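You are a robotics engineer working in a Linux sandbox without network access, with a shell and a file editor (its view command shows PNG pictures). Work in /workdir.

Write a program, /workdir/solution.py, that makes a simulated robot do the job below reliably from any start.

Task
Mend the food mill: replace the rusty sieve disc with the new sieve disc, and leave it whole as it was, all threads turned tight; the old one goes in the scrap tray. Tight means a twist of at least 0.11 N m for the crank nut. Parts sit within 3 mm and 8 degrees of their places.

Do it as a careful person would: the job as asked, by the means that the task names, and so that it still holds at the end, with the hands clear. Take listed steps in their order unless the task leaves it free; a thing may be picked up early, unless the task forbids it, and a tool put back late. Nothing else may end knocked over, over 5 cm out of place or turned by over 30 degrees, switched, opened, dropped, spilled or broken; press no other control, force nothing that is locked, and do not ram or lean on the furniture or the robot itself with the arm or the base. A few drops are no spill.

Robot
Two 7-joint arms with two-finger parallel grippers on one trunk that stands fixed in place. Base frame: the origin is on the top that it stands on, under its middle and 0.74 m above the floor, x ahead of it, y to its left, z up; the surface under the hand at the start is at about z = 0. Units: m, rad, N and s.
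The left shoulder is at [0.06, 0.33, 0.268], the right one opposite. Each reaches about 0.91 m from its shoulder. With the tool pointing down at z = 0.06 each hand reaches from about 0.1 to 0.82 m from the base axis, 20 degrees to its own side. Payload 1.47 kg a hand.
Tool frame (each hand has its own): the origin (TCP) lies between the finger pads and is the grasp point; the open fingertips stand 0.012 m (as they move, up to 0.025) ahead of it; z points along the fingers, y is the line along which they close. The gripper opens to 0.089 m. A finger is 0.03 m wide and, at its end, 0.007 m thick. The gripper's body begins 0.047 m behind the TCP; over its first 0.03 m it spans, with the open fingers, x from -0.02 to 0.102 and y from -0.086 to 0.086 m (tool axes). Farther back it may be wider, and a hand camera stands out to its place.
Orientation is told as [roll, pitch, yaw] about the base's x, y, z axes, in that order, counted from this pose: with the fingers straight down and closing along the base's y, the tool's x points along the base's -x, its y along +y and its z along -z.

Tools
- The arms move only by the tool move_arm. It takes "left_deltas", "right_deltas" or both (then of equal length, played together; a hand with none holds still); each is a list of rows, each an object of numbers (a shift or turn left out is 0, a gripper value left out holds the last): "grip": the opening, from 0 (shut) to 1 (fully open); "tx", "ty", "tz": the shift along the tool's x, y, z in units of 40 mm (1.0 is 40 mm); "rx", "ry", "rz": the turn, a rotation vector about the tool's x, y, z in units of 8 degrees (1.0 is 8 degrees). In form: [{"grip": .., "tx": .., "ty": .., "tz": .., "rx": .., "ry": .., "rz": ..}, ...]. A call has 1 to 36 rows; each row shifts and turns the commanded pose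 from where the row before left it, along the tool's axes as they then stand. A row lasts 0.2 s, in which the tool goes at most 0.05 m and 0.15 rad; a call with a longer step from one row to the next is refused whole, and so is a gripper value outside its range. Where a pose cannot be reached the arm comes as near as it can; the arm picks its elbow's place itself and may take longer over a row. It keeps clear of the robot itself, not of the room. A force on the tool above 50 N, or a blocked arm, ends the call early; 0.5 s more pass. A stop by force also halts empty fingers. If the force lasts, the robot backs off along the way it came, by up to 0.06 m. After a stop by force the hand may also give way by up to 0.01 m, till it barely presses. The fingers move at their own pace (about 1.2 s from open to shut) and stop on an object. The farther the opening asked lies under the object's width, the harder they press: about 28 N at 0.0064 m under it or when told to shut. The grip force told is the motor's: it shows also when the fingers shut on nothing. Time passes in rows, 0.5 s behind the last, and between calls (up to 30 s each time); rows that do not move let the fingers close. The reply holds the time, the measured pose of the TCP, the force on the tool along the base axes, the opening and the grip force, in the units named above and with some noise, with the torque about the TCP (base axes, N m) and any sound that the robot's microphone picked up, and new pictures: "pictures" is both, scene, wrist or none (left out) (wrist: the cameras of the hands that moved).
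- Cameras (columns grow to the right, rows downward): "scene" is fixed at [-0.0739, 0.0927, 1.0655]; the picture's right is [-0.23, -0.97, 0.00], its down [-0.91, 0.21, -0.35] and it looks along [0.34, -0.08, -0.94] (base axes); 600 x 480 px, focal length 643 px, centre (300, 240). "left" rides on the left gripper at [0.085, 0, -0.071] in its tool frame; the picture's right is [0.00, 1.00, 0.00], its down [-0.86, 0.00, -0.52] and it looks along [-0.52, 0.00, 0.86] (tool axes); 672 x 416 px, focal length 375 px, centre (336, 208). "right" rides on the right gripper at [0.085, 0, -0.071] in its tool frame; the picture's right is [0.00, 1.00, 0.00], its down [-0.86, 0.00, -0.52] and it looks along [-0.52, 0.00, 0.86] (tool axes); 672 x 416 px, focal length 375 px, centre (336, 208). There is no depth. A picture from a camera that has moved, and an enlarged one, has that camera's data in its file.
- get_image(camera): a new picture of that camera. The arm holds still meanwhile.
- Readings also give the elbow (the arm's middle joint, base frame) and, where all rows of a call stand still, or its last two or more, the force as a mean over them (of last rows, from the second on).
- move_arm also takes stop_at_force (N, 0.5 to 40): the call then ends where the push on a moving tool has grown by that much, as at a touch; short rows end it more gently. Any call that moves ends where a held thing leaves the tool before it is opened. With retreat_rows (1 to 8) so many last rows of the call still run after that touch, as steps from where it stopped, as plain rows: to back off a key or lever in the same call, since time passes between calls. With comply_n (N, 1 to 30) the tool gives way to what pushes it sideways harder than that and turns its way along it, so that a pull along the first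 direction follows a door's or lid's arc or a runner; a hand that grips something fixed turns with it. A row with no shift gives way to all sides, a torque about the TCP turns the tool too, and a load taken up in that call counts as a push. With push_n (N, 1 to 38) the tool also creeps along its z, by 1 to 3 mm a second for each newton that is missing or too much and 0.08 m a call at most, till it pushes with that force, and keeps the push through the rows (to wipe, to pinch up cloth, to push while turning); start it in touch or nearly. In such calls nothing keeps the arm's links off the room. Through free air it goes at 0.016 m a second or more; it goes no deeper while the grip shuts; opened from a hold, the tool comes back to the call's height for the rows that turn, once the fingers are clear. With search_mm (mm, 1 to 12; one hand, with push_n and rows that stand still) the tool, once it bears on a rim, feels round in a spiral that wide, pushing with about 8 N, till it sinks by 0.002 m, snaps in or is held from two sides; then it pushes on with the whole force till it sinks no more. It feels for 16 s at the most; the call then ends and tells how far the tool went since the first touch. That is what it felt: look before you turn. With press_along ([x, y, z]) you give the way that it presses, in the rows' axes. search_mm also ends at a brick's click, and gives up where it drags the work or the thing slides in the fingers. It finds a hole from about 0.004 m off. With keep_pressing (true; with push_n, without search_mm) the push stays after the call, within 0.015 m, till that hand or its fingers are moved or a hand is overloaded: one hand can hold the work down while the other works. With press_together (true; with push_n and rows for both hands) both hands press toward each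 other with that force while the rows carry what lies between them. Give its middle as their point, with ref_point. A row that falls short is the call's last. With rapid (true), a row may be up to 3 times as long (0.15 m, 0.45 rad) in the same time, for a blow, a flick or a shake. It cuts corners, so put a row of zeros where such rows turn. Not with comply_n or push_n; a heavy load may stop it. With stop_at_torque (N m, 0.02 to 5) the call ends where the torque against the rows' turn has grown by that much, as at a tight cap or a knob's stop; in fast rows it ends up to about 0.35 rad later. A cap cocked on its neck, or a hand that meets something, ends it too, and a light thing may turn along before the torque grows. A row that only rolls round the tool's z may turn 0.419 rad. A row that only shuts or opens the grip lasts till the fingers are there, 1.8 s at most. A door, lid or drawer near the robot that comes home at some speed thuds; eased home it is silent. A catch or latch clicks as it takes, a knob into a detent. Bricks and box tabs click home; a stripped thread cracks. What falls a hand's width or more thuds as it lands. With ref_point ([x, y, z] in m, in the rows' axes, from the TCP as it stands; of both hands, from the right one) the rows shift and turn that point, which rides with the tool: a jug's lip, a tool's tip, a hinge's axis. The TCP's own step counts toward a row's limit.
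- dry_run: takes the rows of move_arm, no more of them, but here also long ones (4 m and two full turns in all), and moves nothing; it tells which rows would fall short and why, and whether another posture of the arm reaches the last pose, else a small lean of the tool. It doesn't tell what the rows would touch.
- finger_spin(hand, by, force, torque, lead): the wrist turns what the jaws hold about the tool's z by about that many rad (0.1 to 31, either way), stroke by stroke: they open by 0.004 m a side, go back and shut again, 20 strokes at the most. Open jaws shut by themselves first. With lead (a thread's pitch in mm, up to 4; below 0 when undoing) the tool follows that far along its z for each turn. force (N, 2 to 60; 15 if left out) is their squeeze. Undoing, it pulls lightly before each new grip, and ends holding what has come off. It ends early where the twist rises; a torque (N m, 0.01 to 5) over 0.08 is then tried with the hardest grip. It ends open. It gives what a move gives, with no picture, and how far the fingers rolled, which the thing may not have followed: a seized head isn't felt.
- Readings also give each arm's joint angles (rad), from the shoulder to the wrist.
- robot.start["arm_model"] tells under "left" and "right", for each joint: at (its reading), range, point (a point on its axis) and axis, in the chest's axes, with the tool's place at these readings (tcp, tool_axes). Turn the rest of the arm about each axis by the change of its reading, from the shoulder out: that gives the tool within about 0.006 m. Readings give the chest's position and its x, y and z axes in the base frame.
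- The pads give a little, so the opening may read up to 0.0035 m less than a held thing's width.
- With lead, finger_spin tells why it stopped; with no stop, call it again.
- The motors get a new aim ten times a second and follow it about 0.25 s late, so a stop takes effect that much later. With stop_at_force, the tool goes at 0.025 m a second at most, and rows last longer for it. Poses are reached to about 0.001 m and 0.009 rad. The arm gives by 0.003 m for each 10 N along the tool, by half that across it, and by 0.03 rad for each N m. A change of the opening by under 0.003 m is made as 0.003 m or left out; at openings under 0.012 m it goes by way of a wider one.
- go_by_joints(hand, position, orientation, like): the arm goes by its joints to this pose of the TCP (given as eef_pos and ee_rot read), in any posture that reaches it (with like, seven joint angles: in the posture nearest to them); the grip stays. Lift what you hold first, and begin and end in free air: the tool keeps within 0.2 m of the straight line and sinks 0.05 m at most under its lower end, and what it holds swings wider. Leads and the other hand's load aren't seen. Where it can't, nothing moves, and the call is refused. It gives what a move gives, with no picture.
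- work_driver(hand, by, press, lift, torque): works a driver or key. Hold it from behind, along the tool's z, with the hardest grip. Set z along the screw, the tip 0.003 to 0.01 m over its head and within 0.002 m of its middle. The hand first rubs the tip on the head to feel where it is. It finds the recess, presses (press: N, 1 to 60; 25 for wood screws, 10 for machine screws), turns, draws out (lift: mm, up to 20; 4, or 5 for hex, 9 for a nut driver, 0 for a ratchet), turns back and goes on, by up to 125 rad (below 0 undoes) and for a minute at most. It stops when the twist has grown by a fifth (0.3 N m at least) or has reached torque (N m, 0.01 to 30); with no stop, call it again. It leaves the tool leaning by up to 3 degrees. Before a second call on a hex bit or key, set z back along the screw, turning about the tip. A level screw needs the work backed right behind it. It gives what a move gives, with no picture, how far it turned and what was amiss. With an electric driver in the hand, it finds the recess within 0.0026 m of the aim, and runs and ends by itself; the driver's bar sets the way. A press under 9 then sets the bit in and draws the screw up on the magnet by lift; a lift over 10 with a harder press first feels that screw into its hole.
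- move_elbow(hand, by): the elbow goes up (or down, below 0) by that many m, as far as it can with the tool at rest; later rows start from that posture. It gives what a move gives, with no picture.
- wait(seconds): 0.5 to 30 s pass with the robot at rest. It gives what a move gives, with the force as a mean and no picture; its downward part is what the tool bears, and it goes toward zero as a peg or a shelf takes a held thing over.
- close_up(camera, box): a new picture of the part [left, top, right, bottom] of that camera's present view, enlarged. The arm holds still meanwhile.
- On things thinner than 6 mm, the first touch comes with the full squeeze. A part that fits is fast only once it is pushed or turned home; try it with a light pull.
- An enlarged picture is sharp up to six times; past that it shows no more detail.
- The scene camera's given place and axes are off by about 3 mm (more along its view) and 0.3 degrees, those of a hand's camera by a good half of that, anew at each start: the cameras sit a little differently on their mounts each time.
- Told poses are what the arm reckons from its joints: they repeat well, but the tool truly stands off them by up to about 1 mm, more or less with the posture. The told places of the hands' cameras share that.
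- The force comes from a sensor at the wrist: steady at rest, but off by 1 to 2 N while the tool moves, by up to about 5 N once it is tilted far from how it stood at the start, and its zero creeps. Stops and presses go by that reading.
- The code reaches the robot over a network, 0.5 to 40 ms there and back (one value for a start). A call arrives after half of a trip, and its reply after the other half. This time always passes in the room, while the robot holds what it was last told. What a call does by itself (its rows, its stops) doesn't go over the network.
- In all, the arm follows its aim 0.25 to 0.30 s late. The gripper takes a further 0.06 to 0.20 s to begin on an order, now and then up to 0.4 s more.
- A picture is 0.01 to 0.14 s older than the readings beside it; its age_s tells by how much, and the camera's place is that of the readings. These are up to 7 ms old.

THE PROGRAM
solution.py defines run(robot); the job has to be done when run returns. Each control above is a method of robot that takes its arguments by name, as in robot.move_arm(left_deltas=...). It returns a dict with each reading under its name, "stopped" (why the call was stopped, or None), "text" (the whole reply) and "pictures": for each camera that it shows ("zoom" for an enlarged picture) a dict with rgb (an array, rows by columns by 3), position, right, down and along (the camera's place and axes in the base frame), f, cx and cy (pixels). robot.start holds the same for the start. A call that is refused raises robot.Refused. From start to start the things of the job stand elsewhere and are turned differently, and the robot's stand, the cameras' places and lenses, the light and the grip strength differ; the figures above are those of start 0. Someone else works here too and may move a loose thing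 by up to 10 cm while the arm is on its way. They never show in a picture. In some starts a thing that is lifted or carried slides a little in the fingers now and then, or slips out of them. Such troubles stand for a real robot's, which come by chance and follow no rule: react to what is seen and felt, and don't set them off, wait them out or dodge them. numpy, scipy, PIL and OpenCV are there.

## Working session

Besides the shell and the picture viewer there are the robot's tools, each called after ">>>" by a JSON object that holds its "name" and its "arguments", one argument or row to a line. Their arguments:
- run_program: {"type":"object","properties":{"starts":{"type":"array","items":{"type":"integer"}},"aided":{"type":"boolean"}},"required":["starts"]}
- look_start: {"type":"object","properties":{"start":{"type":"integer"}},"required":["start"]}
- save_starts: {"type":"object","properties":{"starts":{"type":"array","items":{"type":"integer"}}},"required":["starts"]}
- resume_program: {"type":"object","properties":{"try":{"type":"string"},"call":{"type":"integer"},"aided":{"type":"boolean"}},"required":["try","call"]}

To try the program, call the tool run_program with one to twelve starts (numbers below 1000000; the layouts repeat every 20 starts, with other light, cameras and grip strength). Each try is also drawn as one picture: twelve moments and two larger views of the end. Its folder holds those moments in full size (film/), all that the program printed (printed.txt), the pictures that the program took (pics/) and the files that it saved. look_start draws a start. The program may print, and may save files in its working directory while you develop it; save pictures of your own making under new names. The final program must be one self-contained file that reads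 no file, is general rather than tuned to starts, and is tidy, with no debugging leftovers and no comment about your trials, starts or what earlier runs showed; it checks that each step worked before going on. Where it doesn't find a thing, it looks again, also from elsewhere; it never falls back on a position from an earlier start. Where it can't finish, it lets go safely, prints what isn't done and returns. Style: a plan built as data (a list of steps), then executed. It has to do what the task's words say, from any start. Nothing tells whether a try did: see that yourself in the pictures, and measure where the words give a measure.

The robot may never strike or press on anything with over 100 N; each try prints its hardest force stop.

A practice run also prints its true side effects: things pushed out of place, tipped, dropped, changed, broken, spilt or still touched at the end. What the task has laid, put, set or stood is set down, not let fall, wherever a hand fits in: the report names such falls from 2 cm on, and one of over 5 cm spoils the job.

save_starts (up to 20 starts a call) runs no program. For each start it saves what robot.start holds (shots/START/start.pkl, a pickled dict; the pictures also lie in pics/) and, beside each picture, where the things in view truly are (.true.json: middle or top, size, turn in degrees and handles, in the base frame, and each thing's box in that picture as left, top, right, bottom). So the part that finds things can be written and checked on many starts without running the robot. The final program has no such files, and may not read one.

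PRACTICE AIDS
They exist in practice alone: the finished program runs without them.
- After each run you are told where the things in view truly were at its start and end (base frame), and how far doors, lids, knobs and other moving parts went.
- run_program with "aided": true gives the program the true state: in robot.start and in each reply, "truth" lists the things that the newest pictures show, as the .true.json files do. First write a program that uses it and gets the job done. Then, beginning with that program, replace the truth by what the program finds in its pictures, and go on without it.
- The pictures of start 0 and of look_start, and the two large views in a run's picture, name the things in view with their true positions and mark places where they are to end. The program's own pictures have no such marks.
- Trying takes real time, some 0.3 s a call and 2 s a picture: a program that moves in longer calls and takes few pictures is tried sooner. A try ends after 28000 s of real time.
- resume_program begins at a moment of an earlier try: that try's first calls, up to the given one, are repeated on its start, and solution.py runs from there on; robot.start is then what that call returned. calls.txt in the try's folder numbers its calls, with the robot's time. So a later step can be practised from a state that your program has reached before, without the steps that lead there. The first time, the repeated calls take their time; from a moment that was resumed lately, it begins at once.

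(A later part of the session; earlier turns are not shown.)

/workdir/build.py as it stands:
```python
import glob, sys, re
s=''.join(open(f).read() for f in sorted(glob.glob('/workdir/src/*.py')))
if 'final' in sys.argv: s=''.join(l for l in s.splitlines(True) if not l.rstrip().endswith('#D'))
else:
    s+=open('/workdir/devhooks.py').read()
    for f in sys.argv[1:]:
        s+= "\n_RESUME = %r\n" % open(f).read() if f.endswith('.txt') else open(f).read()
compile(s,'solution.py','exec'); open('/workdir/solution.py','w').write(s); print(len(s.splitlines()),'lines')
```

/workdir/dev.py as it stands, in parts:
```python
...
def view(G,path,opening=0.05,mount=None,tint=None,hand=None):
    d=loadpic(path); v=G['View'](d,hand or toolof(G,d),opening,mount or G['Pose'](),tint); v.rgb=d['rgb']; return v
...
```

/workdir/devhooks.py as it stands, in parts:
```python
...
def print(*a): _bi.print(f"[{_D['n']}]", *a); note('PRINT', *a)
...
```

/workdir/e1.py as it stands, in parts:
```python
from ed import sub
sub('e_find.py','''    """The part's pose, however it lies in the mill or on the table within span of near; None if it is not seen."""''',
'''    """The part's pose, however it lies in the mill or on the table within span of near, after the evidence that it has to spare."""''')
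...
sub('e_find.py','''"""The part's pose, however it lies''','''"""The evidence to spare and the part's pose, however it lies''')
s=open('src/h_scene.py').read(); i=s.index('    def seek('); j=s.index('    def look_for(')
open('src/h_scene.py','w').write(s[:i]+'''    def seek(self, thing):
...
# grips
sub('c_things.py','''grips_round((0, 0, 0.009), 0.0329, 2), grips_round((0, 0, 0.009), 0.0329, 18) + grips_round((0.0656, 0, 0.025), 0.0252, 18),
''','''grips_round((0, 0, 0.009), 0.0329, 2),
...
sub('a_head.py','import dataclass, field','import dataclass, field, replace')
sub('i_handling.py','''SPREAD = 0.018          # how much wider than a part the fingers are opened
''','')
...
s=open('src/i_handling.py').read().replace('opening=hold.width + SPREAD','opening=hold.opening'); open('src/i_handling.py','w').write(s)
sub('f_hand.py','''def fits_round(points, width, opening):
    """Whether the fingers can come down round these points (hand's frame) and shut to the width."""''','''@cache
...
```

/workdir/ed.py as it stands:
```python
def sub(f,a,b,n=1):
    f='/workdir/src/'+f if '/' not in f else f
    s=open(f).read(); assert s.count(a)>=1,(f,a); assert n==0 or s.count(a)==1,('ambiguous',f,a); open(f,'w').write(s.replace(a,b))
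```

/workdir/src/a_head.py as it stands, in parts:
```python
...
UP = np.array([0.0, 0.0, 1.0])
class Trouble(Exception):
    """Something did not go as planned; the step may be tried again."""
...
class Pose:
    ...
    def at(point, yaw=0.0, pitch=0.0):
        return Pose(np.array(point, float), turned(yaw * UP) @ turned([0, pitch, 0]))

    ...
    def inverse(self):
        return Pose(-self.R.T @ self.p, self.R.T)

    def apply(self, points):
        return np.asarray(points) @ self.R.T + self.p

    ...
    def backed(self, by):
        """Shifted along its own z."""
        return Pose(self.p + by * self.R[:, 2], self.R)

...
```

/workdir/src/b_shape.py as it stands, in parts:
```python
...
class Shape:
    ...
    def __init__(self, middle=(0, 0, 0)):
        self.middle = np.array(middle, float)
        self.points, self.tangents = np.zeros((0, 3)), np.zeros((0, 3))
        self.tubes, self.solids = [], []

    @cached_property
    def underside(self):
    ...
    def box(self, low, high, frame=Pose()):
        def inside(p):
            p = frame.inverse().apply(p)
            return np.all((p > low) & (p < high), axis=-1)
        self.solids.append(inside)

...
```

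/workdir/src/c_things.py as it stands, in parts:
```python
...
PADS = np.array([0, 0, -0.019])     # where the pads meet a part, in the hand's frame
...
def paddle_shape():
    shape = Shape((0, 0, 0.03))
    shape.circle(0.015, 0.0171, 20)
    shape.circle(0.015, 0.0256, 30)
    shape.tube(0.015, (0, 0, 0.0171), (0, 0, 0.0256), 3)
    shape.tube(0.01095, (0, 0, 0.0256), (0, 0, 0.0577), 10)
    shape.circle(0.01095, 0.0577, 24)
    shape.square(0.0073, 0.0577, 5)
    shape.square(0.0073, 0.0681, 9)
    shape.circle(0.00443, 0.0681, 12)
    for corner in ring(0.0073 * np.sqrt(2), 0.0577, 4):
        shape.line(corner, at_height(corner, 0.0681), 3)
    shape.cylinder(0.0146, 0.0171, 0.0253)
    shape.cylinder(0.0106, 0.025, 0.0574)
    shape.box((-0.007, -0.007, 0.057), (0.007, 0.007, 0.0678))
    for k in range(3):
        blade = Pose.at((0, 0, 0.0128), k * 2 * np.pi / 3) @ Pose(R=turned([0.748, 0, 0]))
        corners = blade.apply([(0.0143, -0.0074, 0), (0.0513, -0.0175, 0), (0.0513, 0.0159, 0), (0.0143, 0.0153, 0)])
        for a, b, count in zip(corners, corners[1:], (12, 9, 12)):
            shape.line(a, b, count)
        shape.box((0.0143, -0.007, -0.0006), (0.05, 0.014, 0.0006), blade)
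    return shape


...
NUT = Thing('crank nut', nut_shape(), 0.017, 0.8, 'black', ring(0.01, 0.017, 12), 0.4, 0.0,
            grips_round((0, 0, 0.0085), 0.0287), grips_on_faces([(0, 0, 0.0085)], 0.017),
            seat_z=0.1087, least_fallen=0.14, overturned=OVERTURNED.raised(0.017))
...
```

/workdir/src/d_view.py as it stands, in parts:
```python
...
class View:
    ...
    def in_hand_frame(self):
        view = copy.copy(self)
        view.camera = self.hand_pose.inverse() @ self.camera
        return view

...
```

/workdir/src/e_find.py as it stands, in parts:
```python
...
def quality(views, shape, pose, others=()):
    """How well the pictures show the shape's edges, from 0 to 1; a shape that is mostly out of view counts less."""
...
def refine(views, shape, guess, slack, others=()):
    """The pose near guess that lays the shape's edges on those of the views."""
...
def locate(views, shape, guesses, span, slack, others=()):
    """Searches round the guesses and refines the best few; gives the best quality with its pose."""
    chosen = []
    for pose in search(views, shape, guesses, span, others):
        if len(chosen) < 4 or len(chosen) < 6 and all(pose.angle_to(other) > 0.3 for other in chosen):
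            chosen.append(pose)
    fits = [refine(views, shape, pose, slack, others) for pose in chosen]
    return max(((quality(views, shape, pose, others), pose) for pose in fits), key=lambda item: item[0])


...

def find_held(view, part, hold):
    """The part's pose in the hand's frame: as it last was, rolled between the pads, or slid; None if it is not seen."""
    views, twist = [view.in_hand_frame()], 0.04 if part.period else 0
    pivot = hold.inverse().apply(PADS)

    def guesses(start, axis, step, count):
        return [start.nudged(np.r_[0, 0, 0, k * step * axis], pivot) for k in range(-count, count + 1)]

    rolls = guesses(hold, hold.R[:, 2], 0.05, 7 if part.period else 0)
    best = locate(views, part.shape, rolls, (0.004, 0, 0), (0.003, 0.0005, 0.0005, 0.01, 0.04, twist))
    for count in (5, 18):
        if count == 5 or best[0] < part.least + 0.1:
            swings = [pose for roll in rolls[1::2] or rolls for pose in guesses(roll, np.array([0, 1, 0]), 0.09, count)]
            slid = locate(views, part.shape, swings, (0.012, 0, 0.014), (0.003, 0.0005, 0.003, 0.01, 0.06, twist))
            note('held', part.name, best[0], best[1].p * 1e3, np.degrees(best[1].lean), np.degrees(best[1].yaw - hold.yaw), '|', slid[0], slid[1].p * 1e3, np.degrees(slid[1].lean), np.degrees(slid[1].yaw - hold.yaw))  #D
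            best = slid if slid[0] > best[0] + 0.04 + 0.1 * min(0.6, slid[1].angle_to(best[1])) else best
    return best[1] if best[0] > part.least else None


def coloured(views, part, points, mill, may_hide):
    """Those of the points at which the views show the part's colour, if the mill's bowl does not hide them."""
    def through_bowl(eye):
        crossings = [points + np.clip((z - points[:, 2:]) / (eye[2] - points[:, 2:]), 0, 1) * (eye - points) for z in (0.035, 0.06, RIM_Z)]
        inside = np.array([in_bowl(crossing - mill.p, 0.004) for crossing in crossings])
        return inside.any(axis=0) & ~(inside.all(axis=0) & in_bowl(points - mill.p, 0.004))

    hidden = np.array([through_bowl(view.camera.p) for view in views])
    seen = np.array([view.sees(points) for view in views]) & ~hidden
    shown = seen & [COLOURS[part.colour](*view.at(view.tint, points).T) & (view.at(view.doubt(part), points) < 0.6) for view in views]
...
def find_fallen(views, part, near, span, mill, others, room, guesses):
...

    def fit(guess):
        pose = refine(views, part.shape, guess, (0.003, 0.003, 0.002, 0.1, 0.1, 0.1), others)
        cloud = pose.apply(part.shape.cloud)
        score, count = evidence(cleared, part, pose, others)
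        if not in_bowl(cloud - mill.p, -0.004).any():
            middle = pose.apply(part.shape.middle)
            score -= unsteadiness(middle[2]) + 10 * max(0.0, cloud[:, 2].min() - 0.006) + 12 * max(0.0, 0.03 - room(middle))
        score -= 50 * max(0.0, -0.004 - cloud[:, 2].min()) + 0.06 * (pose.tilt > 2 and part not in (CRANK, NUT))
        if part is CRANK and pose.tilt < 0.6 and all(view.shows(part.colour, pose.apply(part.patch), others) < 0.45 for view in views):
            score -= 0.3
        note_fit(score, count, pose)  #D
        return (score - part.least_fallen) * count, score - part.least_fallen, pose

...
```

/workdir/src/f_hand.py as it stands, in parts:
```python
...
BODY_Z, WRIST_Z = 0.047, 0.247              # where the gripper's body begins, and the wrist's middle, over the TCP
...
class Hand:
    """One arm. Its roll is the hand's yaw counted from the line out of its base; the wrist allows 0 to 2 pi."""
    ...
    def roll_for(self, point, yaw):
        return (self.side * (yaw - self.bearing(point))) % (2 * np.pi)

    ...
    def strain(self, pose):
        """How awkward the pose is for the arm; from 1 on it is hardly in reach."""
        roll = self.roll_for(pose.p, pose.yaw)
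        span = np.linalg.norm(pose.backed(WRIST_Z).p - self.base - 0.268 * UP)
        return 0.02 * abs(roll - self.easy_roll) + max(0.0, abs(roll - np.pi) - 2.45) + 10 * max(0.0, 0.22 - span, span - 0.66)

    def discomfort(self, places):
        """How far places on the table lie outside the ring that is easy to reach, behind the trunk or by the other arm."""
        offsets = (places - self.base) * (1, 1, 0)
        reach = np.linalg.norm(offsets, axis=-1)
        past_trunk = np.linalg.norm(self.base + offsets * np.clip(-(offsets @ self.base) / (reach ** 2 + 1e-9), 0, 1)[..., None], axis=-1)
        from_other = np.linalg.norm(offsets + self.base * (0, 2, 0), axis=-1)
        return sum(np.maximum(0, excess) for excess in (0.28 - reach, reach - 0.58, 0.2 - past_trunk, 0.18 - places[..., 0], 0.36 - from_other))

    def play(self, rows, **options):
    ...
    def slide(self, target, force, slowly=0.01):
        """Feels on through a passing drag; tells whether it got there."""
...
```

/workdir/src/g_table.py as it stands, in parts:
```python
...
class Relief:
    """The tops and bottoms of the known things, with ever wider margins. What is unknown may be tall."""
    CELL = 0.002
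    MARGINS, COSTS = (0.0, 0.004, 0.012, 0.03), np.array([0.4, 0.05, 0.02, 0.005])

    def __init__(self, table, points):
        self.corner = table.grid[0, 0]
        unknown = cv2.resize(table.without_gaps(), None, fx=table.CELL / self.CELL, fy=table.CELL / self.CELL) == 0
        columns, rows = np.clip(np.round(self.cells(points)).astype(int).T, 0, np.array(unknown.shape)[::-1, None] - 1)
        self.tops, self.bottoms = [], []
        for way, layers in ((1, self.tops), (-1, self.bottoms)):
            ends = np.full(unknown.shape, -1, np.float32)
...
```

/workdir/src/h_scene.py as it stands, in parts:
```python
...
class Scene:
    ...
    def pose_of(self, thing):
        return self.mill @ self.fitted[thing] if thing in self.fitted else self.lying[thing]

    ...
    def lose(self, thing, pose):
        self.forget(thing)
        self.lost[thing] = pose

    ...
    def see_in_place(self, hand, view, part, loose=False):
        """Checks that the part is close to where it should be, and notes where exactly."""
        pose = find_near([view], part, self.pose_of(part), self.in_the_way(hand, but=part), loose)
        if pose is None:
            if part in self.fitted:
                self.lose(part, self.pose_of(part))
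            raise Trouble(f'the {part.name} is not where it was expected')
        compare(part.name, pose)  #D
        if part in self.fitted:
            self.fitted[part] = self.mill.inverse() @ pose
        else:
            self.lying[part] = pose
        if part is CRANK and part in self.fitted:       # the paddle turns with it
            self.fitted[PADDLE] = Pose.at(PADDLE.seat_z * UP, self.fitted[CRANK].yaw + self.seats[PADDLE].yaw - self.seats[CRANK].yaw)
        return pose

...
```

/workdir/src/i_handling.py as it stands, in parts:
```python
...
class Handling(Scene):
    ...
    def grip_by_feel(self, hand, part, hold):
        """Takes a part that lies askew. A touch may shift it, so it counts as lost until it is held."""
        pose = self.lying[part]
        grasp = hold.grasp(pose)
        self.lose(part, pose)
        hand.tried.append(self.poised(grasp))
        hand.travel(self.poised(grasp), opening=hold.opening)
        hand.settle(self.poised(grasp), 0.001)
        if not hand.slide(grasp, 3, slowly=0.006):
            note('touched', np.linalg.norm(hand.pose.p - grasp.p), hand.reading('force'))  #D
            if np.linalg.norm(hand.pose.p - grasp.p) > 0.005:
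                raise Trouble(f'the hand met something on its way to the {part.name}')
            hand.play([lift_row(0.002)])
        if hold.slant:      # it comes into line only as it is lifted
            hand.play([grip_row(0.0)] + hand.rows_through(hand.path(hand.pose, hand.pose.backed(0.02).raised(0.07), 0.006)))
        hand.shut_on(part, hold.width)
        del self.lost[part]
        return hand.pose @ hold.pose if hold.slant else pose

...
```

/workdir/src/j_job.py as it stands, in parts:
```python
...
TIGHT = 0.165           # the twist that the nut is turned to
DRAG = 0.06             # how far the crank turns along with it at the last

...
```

```bash
cd /workdir && cat > /tmp/e.py <<'EOF'
from ed import sub
sub('b_shape.py', "        self.tubes, self.solids = [], []\n", "        self.tubes, self.solids = [], []\n        self.twins = []     # the turns after which only its finer edges look different\n")
sub('c_things.py', "        shape.box((0.0143, -0.007, -0.0006), (0.05, 0.014, 0.0006), blade)\n", "        shape.box((0.0143, -0.007, -0.0006), (0.05, 0.014, 0.0006), blade)\n    shape.twins = [Pose.at((0, 0, 0), way * 2 * np.pi / 3) for way in (-1, 1)]\n")
sub('e_find.py', '''    fits = [refine(views, shape, pose, slack, others) for pose in chosen]
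    return max(((quality(views, shape, pose, others), pose) for pose in fits), key=lambda item: item[0])
''', '''
    def fit(guess):
        pose = refine(views, shape, guess, slack, others)
        return quality(views, shape, pose, others), pose

    best = max(map(fit, chosen), key=lambda fit: fit[0])
    twin = max((fit(best[1] @ turn) for turn in shape.twins), key=lambda fit: fit[0], default=best)
    return twin if twin[0] > best[0] + 0.04 else best
''')
sub('e_find.py', '''def find_held(view, part, hold):
    """The part's pose in the hand's frame: as it last was, rolled between the pads, or slid; None if it is not seen."""
    views, twist = [view.in_hand_frame()], 0.04 if part.period else 0
    pivot = hold.inverse().apply(PADS)
''', '''def fit_held(views, part, hold):
    """The quality and the pose of a part in the hand's frame: as it last was, rolled between the pads, or slid."""
    pivot, twist = hold.inverse().apply(PADS), 0.04 if part.period else 0
''')
sub('e_find.py', '''best[1])) else best
    return best[1] if best[0] > part.least else None
''', '''best[1])) else best
    return best


def find_held(view, part, hold):
    """The part's pose in the hand's frame, or None if it is not seen."""
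    views = [view.in_hand_frame()]
    best = fit_held(views, part, hold)
    if part is NUT:
        overturned = fit_held(views, part, best[1] @ part.overturned)
        best = overturned if overturned[0] > best[0] + 0.03 else best
    return best[1] if best[0] > part.least else None
''')
sub('h_scene.py', '''            if part in self.fitted:
                self.lose(part, self.pose_of(part))
            raise Trouble(f'the {part.name} is not where''', '''            self.lose(part, self.pose_of(part))
            raise Trouble(f'the {part.name} is not where''')
sub('g_table.py', "np.array([0.4, 0.05, 0.02, 0.005])", "np.array([1.0, 0.05, 0.02, 0.005])")
sub('i_handling.py', "if not hand.slide(grasp, 3, slowly=0.006):", "if not hand.slide(grasp, 3, slowly=0.016):")
sub('j_job.py', "DRAG = 0.06 ", "DRAG = 0.1  ")
sub('f_hand.py', '''        roll = self.roll_for(pose.p, pose.yaw)
        span = np.linalg.norm(pose.backed(WRIST_Z).p - self.base - 0.268 * UP)
        return 0.02 * abs(roll - self.easy_roll) + max(0.0, abs(roll - np.pi) - 2.45) + 10 * max(0.0, 0.22 - span, span - 0.66)
''', '''        roll, wrist = self.roll_for(pose.p, pose.yaw), pose.backed(WRIST_Z).p
        span = np.linalg.norm(wrist - self.base - 0.268 * UP)
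        return (0.02 * abs(roll - self.easy_roll) + max(0.0, abs(roll - np.pi) - 2.45)
                + 10 * max(0.0, 0.22 - span, span - 0.66) + 30 * max(0.0, 0.16 - self.past_trunk(wrist)))

    def past_trunk(self, places):
        """How near to the trunk's axis the line from the arm's base to these places comes."""
        offsets = (places - self.base) * (1, 1, 0)
        share = np.clip(-(offsets @ self.base) / ((offsets ** 2).sum(axis=-1) + 1e-9), 0, 1)
        return np.linalg.norm(self.base + offsets * share[..., None], axis=-1)
''')
sub('f_hand.py', '''        offsets = (places - self.base) * (1, 1, 0)
        reach = np.linalg.norm(offsets, axis=-1)
        past_trunk = np.linalg.norm(self.base + offsets * np.clip(-(offsets @ self.base) / (reach ** 2 + 1e-9), 0, 1)[..., None], axis=-1)
        from_other = np.linalg.norm(offsets + self.base * (0, 2, 0), axis=-1)
        return sum(np.maximum(0, excess) for excess in (0.28 - reach, reach - 0.58, 0.2 - past_trunk, 0.18 - places[..., 0], 0.36 - from_other))
''', '''        reach, from_other = (np.linalg.norm((places - self.base * (1, way, 0))[..., :2], axis=-1) for way in (1, -1))
        excesses = 0.28 - reach, reach - 0.58, 0.2 - self.past_trunk(places), 0.18 - places[..., 0], 0.36 - from_other
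        return sum(np.maximum(0, excess) for excess in excesses)
''')
EOF
cp /tmp/e.py e3.py && python3 e3.py && python3 build.py && cat > t21.py <<'EOF'
from t7 import *
class L: readings={}
for name,s in (('left',1),('right',-1)):
    h=Hand(L,name,None)
    for p in [(0.19,-0.2),(0.19,-0.08),(0.19,0.0),(0.19,0.06),(0.22,-0.08),(0.22,0.06),(0.25,-0.2),(0.25,0.06),(0.3,-0.2),(0.25,0.37),(0.25,0.12)]:
        print(name,p,round(float(h.past_trunk(np.r_[p,0])),3),round(float(h.discomfort(np.r_[p,0])),3))
EOF
python3 t21.py
```

```text
2317 lines
left (0.19, -0.2) 0.137 0.239
left (0.19, -0.08) 0.157 0.121
left (0.19, 0.0) 0.177 0.029
left (0.19, 0.06) 0.197 0.003
left (0.22, -0.08) 0.176 0.087
left (0.22, 0.06) 0.22 0.0
left (0.25, -0.2) 0.168 0.162
left (0.25, 0.06) 0.239 0.0
left (0.3, -0.2) 0.191 0.098
left (0.25, 0.37) 0.335 0.086
left (0.25, 0.12) 0.266 0.0
right (0.19, -0.2) 0.276 0.096
right (0.19, -0.08) 0.205 0.0
right (0.19, 0.0) 0.177 0.029
right (0.19, 0.06) 0.161 0.099
right (0.22, -0.08) 0.228 0.0
right (0.22, 0.06) 0.181 0.065
right (0.25, -0.2) 0.306 0.05
right (0.25, 0.06) 0.198 0.031
right (0.3, -0.2) 0.319 0.007
right (0.25, 0.37) 0.144 0.367
right (0.25, 0.12) 0.184 0.093
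```

```bash
cd /workdir && python3 build.py
```

```text
2317 lines
```

>>> {"name": "run_program", "arguments": {
  "starts": [212,213,214,215,216,217,218,219,209,203,206,201],
  "aided": true
}}

```text
start 212: the program ran to its end; ended at 650 s after 335 calls; force stops 0; side effects: none; picture: runs/047_start212/film.png
truly, at the start (base frame, m): food mill bowl middle [0.407, 0.007, 0.059], turned -90.0 degrees; sieve disc middle [0.116, -0.158, 0.01], turned -53.0 degrees; mill paddle middle [0.399, -0.053, 0.07], turned -90.0 degrees; mill crank middle [0.399, -0.077, 0.11], turned -90.0 degrees; crank nut middle [0.399, -0.045, 0.117], turned -90.0 degrees; rusty sieve disc middle [0.399, -0.045, 0.042], turned -90.0 degrees; scrap tray inside top [0.3, 0.27, 0.004], turned -90.0 degrees; scrap tray middle [0.3, 0.27, 0.01], turned -90.0 degrees; leaflet middle [0.649, 0.078, 0.133], turned -97.0 degrees
truly, at the end (base frame, m): food mill bowl middle [0.413, 0.006, 0.059], turned -93.0 degrees; sieve disc middle [0.402, -0.044, 0.042], turned -82.0 degrees; mill paddle middle [0.401, -0.052, 0.07], turned -97.0 degrees; mill crank middle [0.399, -0.075, 0.11], turned -97.0 degrees; crank nut middle [0.402, -0.044, 0.117], turned 95.0 degrees; rusty sieve disc middle [0.3, 0.272, 0.014], turned -55.0 degrees; scrap tray inside top [0.3, 0.27, 0.004], turned -90.0 degrees
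[335] The mill is mended.

start 213: the program ran to its end; ended at 680 s after 350 calls; force stops 0; side effects: none; picture: runs/047_start213/film.png
truly, at the start (base frame, m): food mill bowl middle [0.283, -0.035, 0.059], turned -79.0 degrees; sieve disc middle [0.287, -0.333, 0.01], turned -138.0 degrees; mill paddle middle [0.285, -0.095, 0.07], turned -79.0 degrees; mill crank middle [0.29, -0.119, 0.11], turned -79.0 degrees; crank nut middle [0.284, -0.087, 0.117], turned -79.0 degrees; rusty sieve disc middle [0.284, -0.087, 0.042], turned -79.0 degrees; scrap tray inside top [0.25, 0.27, 0.004], turned -90.0 degrees; leaflet middle [0.56, 0.083, 0.133], turned -101.0 degrees
truly, at the end (base frame, m): food mill bowl middle [0.285, -0.034, 0.059], turned -79.0 degrees; sieve disc middle [0.286, -0.085, 0.042], turned -79.0 degrees; mill paddle middle [0.288, -0.094, 0.07], turned -79.0 degrees; mill crank middle [0.292, -0.117, 0.11], turned -81.0 degrees; rusty sieve disc middle [0.25, 0.273, 0.014], turned -60.0 degrees; scrap tray inside top [0.25, 0.27, 0.004], turned -90.0 degrees
[280] start the crank nut on its thread: the crank nut is not where it was expected
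[350] The mill is mended.

start 214: the program ran to its end; ended at 651 s after 331 calls; force stops 0; side effects: none; picture: runs/047_start214/film.png
truly, at the start (base frame, m): food mill bowl middle [0.251, -0.002, 0.059], turned -91.0 degrees; sieve disc middle [0.272, -0.299, 0.01], turned -34.0 degrees; mill paddle middle [0.24, -0.062, 0.07], turned -91.0 degrees; mill crank middle [0.24, -0.085, 0.11], turned -91.0 degrees; crank nut middle [0.241, -0.053, 0.117], turned -91.0 degrees; rusty sieve disc middle [0.241, -0.053, 0.042], turned -91.0 degrees; leaflet middle [0.569, -0.094, 0.133], turned -78.0 degrees; scrap tray middle [0.3, 0.27, 0.01], turned -90.0 degrees
truly, at the end (base frame, m): food mill bowl middle [0.248, -0.006, 0.059], turned -93.0 degrees; sieve disc middle [0.238, -0.056, 0.042], turned 14.0 degrees; mill paddle middle [0.237, -0.065, 0.07], turned -94.0 degrees; mill crank middle [0.235, -0.088, 0.11], turned -95.0 degrees; crank nut middle [0.238, -0.056, 0.117], turned 27.0 degrees; rusty sieve disc middle [0.3, 0.271, 0.014], turned -50.0 degrees; scrap tray inside top [0.3, 0.27, 0.004], turned -90.0 degrees
[331] The mill is mended.

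start 215: the program ran to its end; ended at 624 s after 315 calls; force stops 0; side effects: none; picture: runs/047_start215/film.png
truly, at the start (base frame, m): food mill bowl middle [0.348, 0.002, 0.059], turned -69.0 degrees; sieve disc middle [0.224, -0.271, 0.01], turned -151.0 degrees; mill paddle middle [0.361, -0.058, 0.07], turned -69.0 degrees; mill crank middle [0.37, -0.079, 0.11], turned -69.0 degrees; crank nut middle [0.358, -0.049, 0.117], turned -69.0 degrees; rusty sieve disc middle [0.358, -0.049, 0.042], turned -69.0 degrees; scrap tray inside top [0.3, 0.27, 0.004], turned -90.0 degrees; scrap tray middle [0.3, 0.27, 0.01], turned -90.0 degrees; leaflet middle [0.65, -0.02, 0.133], turned -96.0 degrees
truly, at the end (base frame, m): food mill bowl middle [0.347, -0.001, 0.059], turned -70.0 degrees; sieve disc middle [0.357, -0.053, 0.042], turned -127.0 degrees; mill paddle middle [0.36, -0.06, 0.07], turned -66.0 degrees; mill crank middle [0.369, -0.081, 0.11], turned -68.0 degrees; crank nut middle [0.357, -0.052, 0.117], turned 38.0 degrees; rusty sieve disc middle [0.3, 0.27, 0.014], turned -31.0 degrees; scrap tray inside top [0.3, 0.27, 0.004], turned -90.0 degrees
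[315] The mill is mended.

start 216: the program ran to its end; ended at 686 s after 339 calls; force stops 0; side effects: none; picture: runs/047_start216/film.png
truly, at the start (base frame, m): food mill bowl middle [0.39, -0.142, 0.059], turned -94.0 degrees; sieve disc middle [0.293, -0.42, 0.01], turned -130.0 degrees; mill paddle middle [0.377, -0.201, 0.07], turned -94.0 degrees; mill crank middle [0.376, -0.224, 0.11], turned -94.0 degrees; crank nut middle [0.378, -0.192, 0.117], turned -94.0 degrees; rusty sieve disc middle [0.378, -0.192, 0.042], turned -94.0 degrees; scrap tray inside top [0.25, 0.17, 0.004], turned -90.0 degrees; leaflet middle [0.621, -0.137, 0.133], turned -92.0 degrees; scrap tray middle [0.25, 0.17, 0.01], turned -90.0 degrees
truly, at the end (base frame, m): food mill bowl middle [0.388, -0.143, 0.059], turned -93.0 degrees; sieve disc middle [0.378, -0.194, 0.042], turned -86.0 degrees; mill paddle middle [0.377, -0.203, 0.07], turned -91.0 degrees; mill crank middle [0.376, -0.226, 0.11], turned -93.0 degrees; crank nut middle [0.378, -0.194, 0.117], turned 10.0 degrees; rusty sieve disc middle [0.25, 0.172, 0.014], turned -68.0 degrees; scrap tray inside top [0.25, 0.17, 0.004], turned -90.0 degrees
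[137] SOUND thud
[137] lift the paddle out and lay it aside: the paddle slipped out of the fingers
[246] put the crank back: the crank slipped out of the fingers
[339] The mill is mended.

start 217: the program ran to its end; ended at 632 s after 315 calls; force stops 0; side effects: none; picture: runs/047_start217/film.png
truly, at the start (base frame, m): food mill bowl middle [0.205, -0.037, 0.059], turned -84.0 degrees; sieve disc middle [0.202, -0.295, 0.01], turned -111.0 degrees; mill paddle middle [0.202, -0.097, 0.07], turned -84.0 degrees; mill crank middle [0.205, -0.121, 0.11], turned -84.0 degrees; crank nut middle [0.202, -0.089, 0.117], turned -84.0 degrees; rusty sieve disc middle [0.202, -0.089, 0.042], turned -84.0 degrees; scrap tray inside top [0.25, 0.22, 0.004], turned -90.0 degrees; leaflet middle [0.549, 0.059, 0.133], turned -98.0 degrees; scrap tray middle [0.25, 0.22, 0.01], turned -90.0 degrees
truly, at the end (base frame, m): food mill bowl middle [0.207, -0.038, 0.059], turned -85.0 degrees; mill crank middle [0.205, -0.121, 0.11], turned -87.0 degrees; rusty sieve disc middle [0.25, 0.222, 0.014], turned -55.0 degrees; scrap tray inside top [0.25, 0.22, 0.004], turned -90.0 degrees
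[315] The mill is mended.

start 218: the program ran to its end; ended at 598 s after 301 calls; force stops 0; side effects: none; picture: runs/047_start218/film.png
truly, at the start (base frame, m): food mill bowl middle [0.397, 0.076, 0.059], turned -104.0 degrees; sieve disc middle [0.161, -0.181, 0.01], turned -31.0 degrees; mill paddle middle [0.374, 0.02, 0.07], turned -104.0 degrees; mill crank middle [0.369, -0.003, 0.11], turned -104.0 degrees; crank nut middle [0.377, 0.028, 0.117], turned -104.0 degrees; rusty sieve disc middle [0.377, 0.028, 0.042], turned -104.0 degrees; scrap tray inside top [0.3, 0.37, 0.004], turned -90.0 degrees; scrap tray middle [0.3, 0.37, 0.01], turned -90.0 degrees; leaflet middle [0.653, 0.132, 0.133], turned -93.0 degrees
truly, at the end (base frame, m): food mill bowl middle [0.398, 0.075, 0.059], turned -105.0 degrees; sieve disc middle [0.377, 0.028, 0.042], turned -38.0 degrees; mill paddle middle [0.375, 0.02, 0.07], turned -105.0 degrees; mill crank middle [0.368, -0.002, 0.111], turned -107.0 degrees; crank nut middle [0.377, 0.028, 0.117], turned 109.0 degrees; rusty sieve disc middle [0.3, 0.37, 0.014], turned -50.0 degrees; scrap tray inside top [0.3, 0.37, 0.004], turned -90.0 degrees; scrap tray middle [0.3, 0.37, 0.01], turned -90.0 degrees
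[301] The mill is mended.

start 219: the program ran to its end; ended at 934 s after 431 calls; force stops 0; side effects: none; picture: runs/047_start219/film.png
truly, at the start (base frame, m): food mill bowl middle [0.212, -0.048, 0.059], turned -103.0 degrees; sieve disc middle [0.37, -0.336, 0.01], turned -23.0 degrees; mill paddle middle [0.189, -0.105, 0.07], turned -103.0 degrees; mill crank middle [0.185, -0.128, 0.11], turned -103.0 degrees; crank nut middle [0.192, -0.096, 0.117], turned -103.0 degrees; rusty sieve disc middle [0.192, -0.096, 0.042], turned -103.0 degrees; scrap tray inside top [0.25, 0.22, 0.004], turned -90.0 degrees; leaflet middle [0.535, -0.016, 0.133], turned -88.0 degrees; scrap tray middle [0.25, 0.22, 0.01], turned -90.0 degrees
truly, at the end (base frame, m): food mill bowl middle [0.211, -0.053, 0.059], turned -105.0 degrees; sieve disc middle [0.19, -0.101, 0.042], turned 38.0 degrees; mill paddle middle [0.186, -0.108, 0.07], turned -119.0 degrees; mill crank middle [0.173, -0.128, 0.111], turned -122.0 degrees; crank nut middle [0.19, -0.1, 0.117], turned 144.0 degrees; rusty sieve disc middle [0.25, 0.223, 0.014], turned -75.0 degrees; scrap tray inside top [0.25, 0.22, 0.004], turned -90.0 degrees
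[106] lift the crank off and lay it aside: the crank slipped out of the fingers
[213] lift the crank off and lay it aside: the crank did not come to stand
[431] The mill is mended.

start 209: the program ran to its end; ended at 799 s after 412 calls; force stops 0; side effects: none; picture: runs/047_start209/film.png
truly, at the start (base frame, m): food mill bowl middle [0.321, -0.017, 0.059], turned -90.0 degrees; sieve disc middle [0.227, -0.27, 0.01], turned -167.0 degrees; mill paddle middle [0.313, -0.077, 0.07], turned -90.0 degrees; mill crank middle [0.313, -0.1, 0.11], turned -90.0 degrees; crank nut middle [0.313, -0.068, 0.117], turned -90.0 degrees; rusty sieve disc middle [0.313, -0.068, 0.042], turned -90.0 degrees; scrap tray inside top [0.25, 0.32, 0.004], turned -90.0 degrees; leaflet middle [0.585, 0.006, 0.133], turned -99.0 degrees; scrap tray middle [0.25, 0.32, 0.01], turned -90.0 degrees
truly, at the end (base frame, m): food mill bowl middle [0.319, -0.02, 0.059], turned -91.0 degrees; sieve disc middle [0.309, -0.071, 0.042], turned -139.0 degrees; mill paddle middle [0.309, -0.079, 0.07], turned -93.0 degrees; mill crank middle [0.309, -0.103, 0.111], turned -94.0 degrees; crank nut middle [0.31, -0.071, 0.117], turned 82.0 degrees; rusty sieve disc middle [0.25, 0.322, 0.014], turned -47.0 degrees; scrap tray inside top [0.25, 0.32, 0.004], turned -90.0 degrees
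[243] put the paddle back: the paddle sticks on the post
[412] The mill is mended.

start 203: the program ran to its end; ended at 663 s after 334 calls; force stops 0; side effects: none; picture: runs/047_start203/film.png
truly, at the start (base frame, m): food mill bowl middle [0.247, -0.044, 0.059], turned -110.0 degrees; sieve disc middle [0.303, -0.353, 0.01], turned -136.0 degrees; mill paddle middle [0.219, -0.097, 0.07], turned -110.0 degrees; mill crank middle [0.211, -0.119, 0.11], turned -110.0 degrees; crank nut middle [0.222, -0.089, 0.117], turned -110.0 degrees; rusty sieve disc middle [0.222, -0.089, 0.042], turned -110.0 degrees; leaflet middle [0.608, -0.1, 0.133], turned -75.0 degrees
truly, at the end (base frame, m): food mill bowl middle [0.25, -0.043, 0.059], turned -109.0 degrees; sieve disc middle [0.226, -0.089, 0.042], turned -75.0 degrees; mill paddle middle [0.223, -0.097, 0.07], turned -106.0 degrees; mill crank middle [0.217, -0.119, 0.11], turned -107.0 degrees; crank nut middle [0.225, -0.089, 0.117], turned -118.0 degrees; rusty sieve disc middle [0.3, 0.271, 0.014], turned -69.0 degrees; scrap tray inside top [0.3, 0.27, 0.004], turned -90.0 degrees
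[222] put the paddle back: the paddle slipped out of the fingers
[334] The mill is mended.

start 206: the program ran to its end; ended at 692 s after 356 calls; force stops 0; side effects: none; picture: runs/047_start206/film.png
truly, at the start (base frame, m): food mill bowl middle [0.342, -0.044, 0.059], turned -89.0 degrees; sieve disc middle [0.241, -0.284, 0.01], turned -93.0 degrees; mill paddle middle [0.334, -0.104, 0.07], turned -89.0 degrees; mill crank middle [0.335, -0.127, 0.11], turned -89.0 degrees; crank nut middle [0.334, -0.095, 0.117], turned -89.0 degrees; rusty sieve disc middle [0.334, -0.095, 0.042], turned -89.0 degrees; scrap tray inside top [0.3, 0.27, 0.004], turned -90.0 degrees; leaflet middle [0.621, -0.071, 0.133], turned -104.0 degrees; scrap tray middle [0.3, 0.27, 0.01], turned -90.0 degrees
truly, at the end (base frame, m): food mill bowl middle [0.341, -0.048, 0.059], turned -90.0 degrees; sieve disc middle [0.333, -0.099, 0.042], turned -63.0 degrees; mill paddle middle [0.334, -0.107, 0.07], turned -86.0 degrees; mill crank middle [0.336, -0.131, 0.11], turned -88.0 degrees; crank nut middle [0.333, -0.099, 0.117], turned 36.0 degrees; rusty sieve disc middle [0.3, 0.27, 0.014], turned -42.0 degrees; scrap tray inside top [0.3, 0.27, 0.004], turned -90.0 degrees
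[238] put the paddle back: the paddle sticks on the post
[356] The mill is mended.

start 201: the program ran to its end; ended at 655 s after 333 calls; force stops 0; side effects: none; picture: runs/047_start201/film.png
truly, at the start (base frame, m): food mill bowl middle [0.208, -0.015, 0.059], turned -85.0 degrees; sieve disc middle [0.336, -0.268, 0.01], turned 176.0 degrees; mill paddle middle [0.203, -0.075, 0.07], turned -85.0 degrees; mill crank middle [0.206, -0.099, 0.11], turned -85.0 degrees; crank nut middle [0.203, -0.066, 0.117], turned -85.0 degrees; rusty sieve disc middle [0.203, -0.066, 0.042], turned -85.0 degrees; scrap tray inside top [0.3, 0.27, 0.004], turned -90.0 degrees; leaflet middle [0.601, 0.019, 0.133], turned -109.0 degrees; scrap tray middle [0.3, 0.27, 0.01], turned -90.0 degrees
truly, at the end (base frame, m): food mill bowl middle [0.205, -0.017, 0.059], turned -86.0 degrees; sieve disc middle [0.199, -0.069, 0.042], turned -136.0 degrees; mill paddle middle [0.2, -0.077, 0.07], turned -85.0 degrees; mill crank middle [0.202, -0.1, 0.11], turned -87.0 degrees; crank nut middle [0.2, -0.069, 0.117], turned -134.0 degrees; rusty sieve disc middle [0.3, 0.271, 0.014], turned -40.0 degrees; scrap tray inside top [0.3, 0.27, 0.004], turned -90.0 degrees
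[333] The mill is mended.
```

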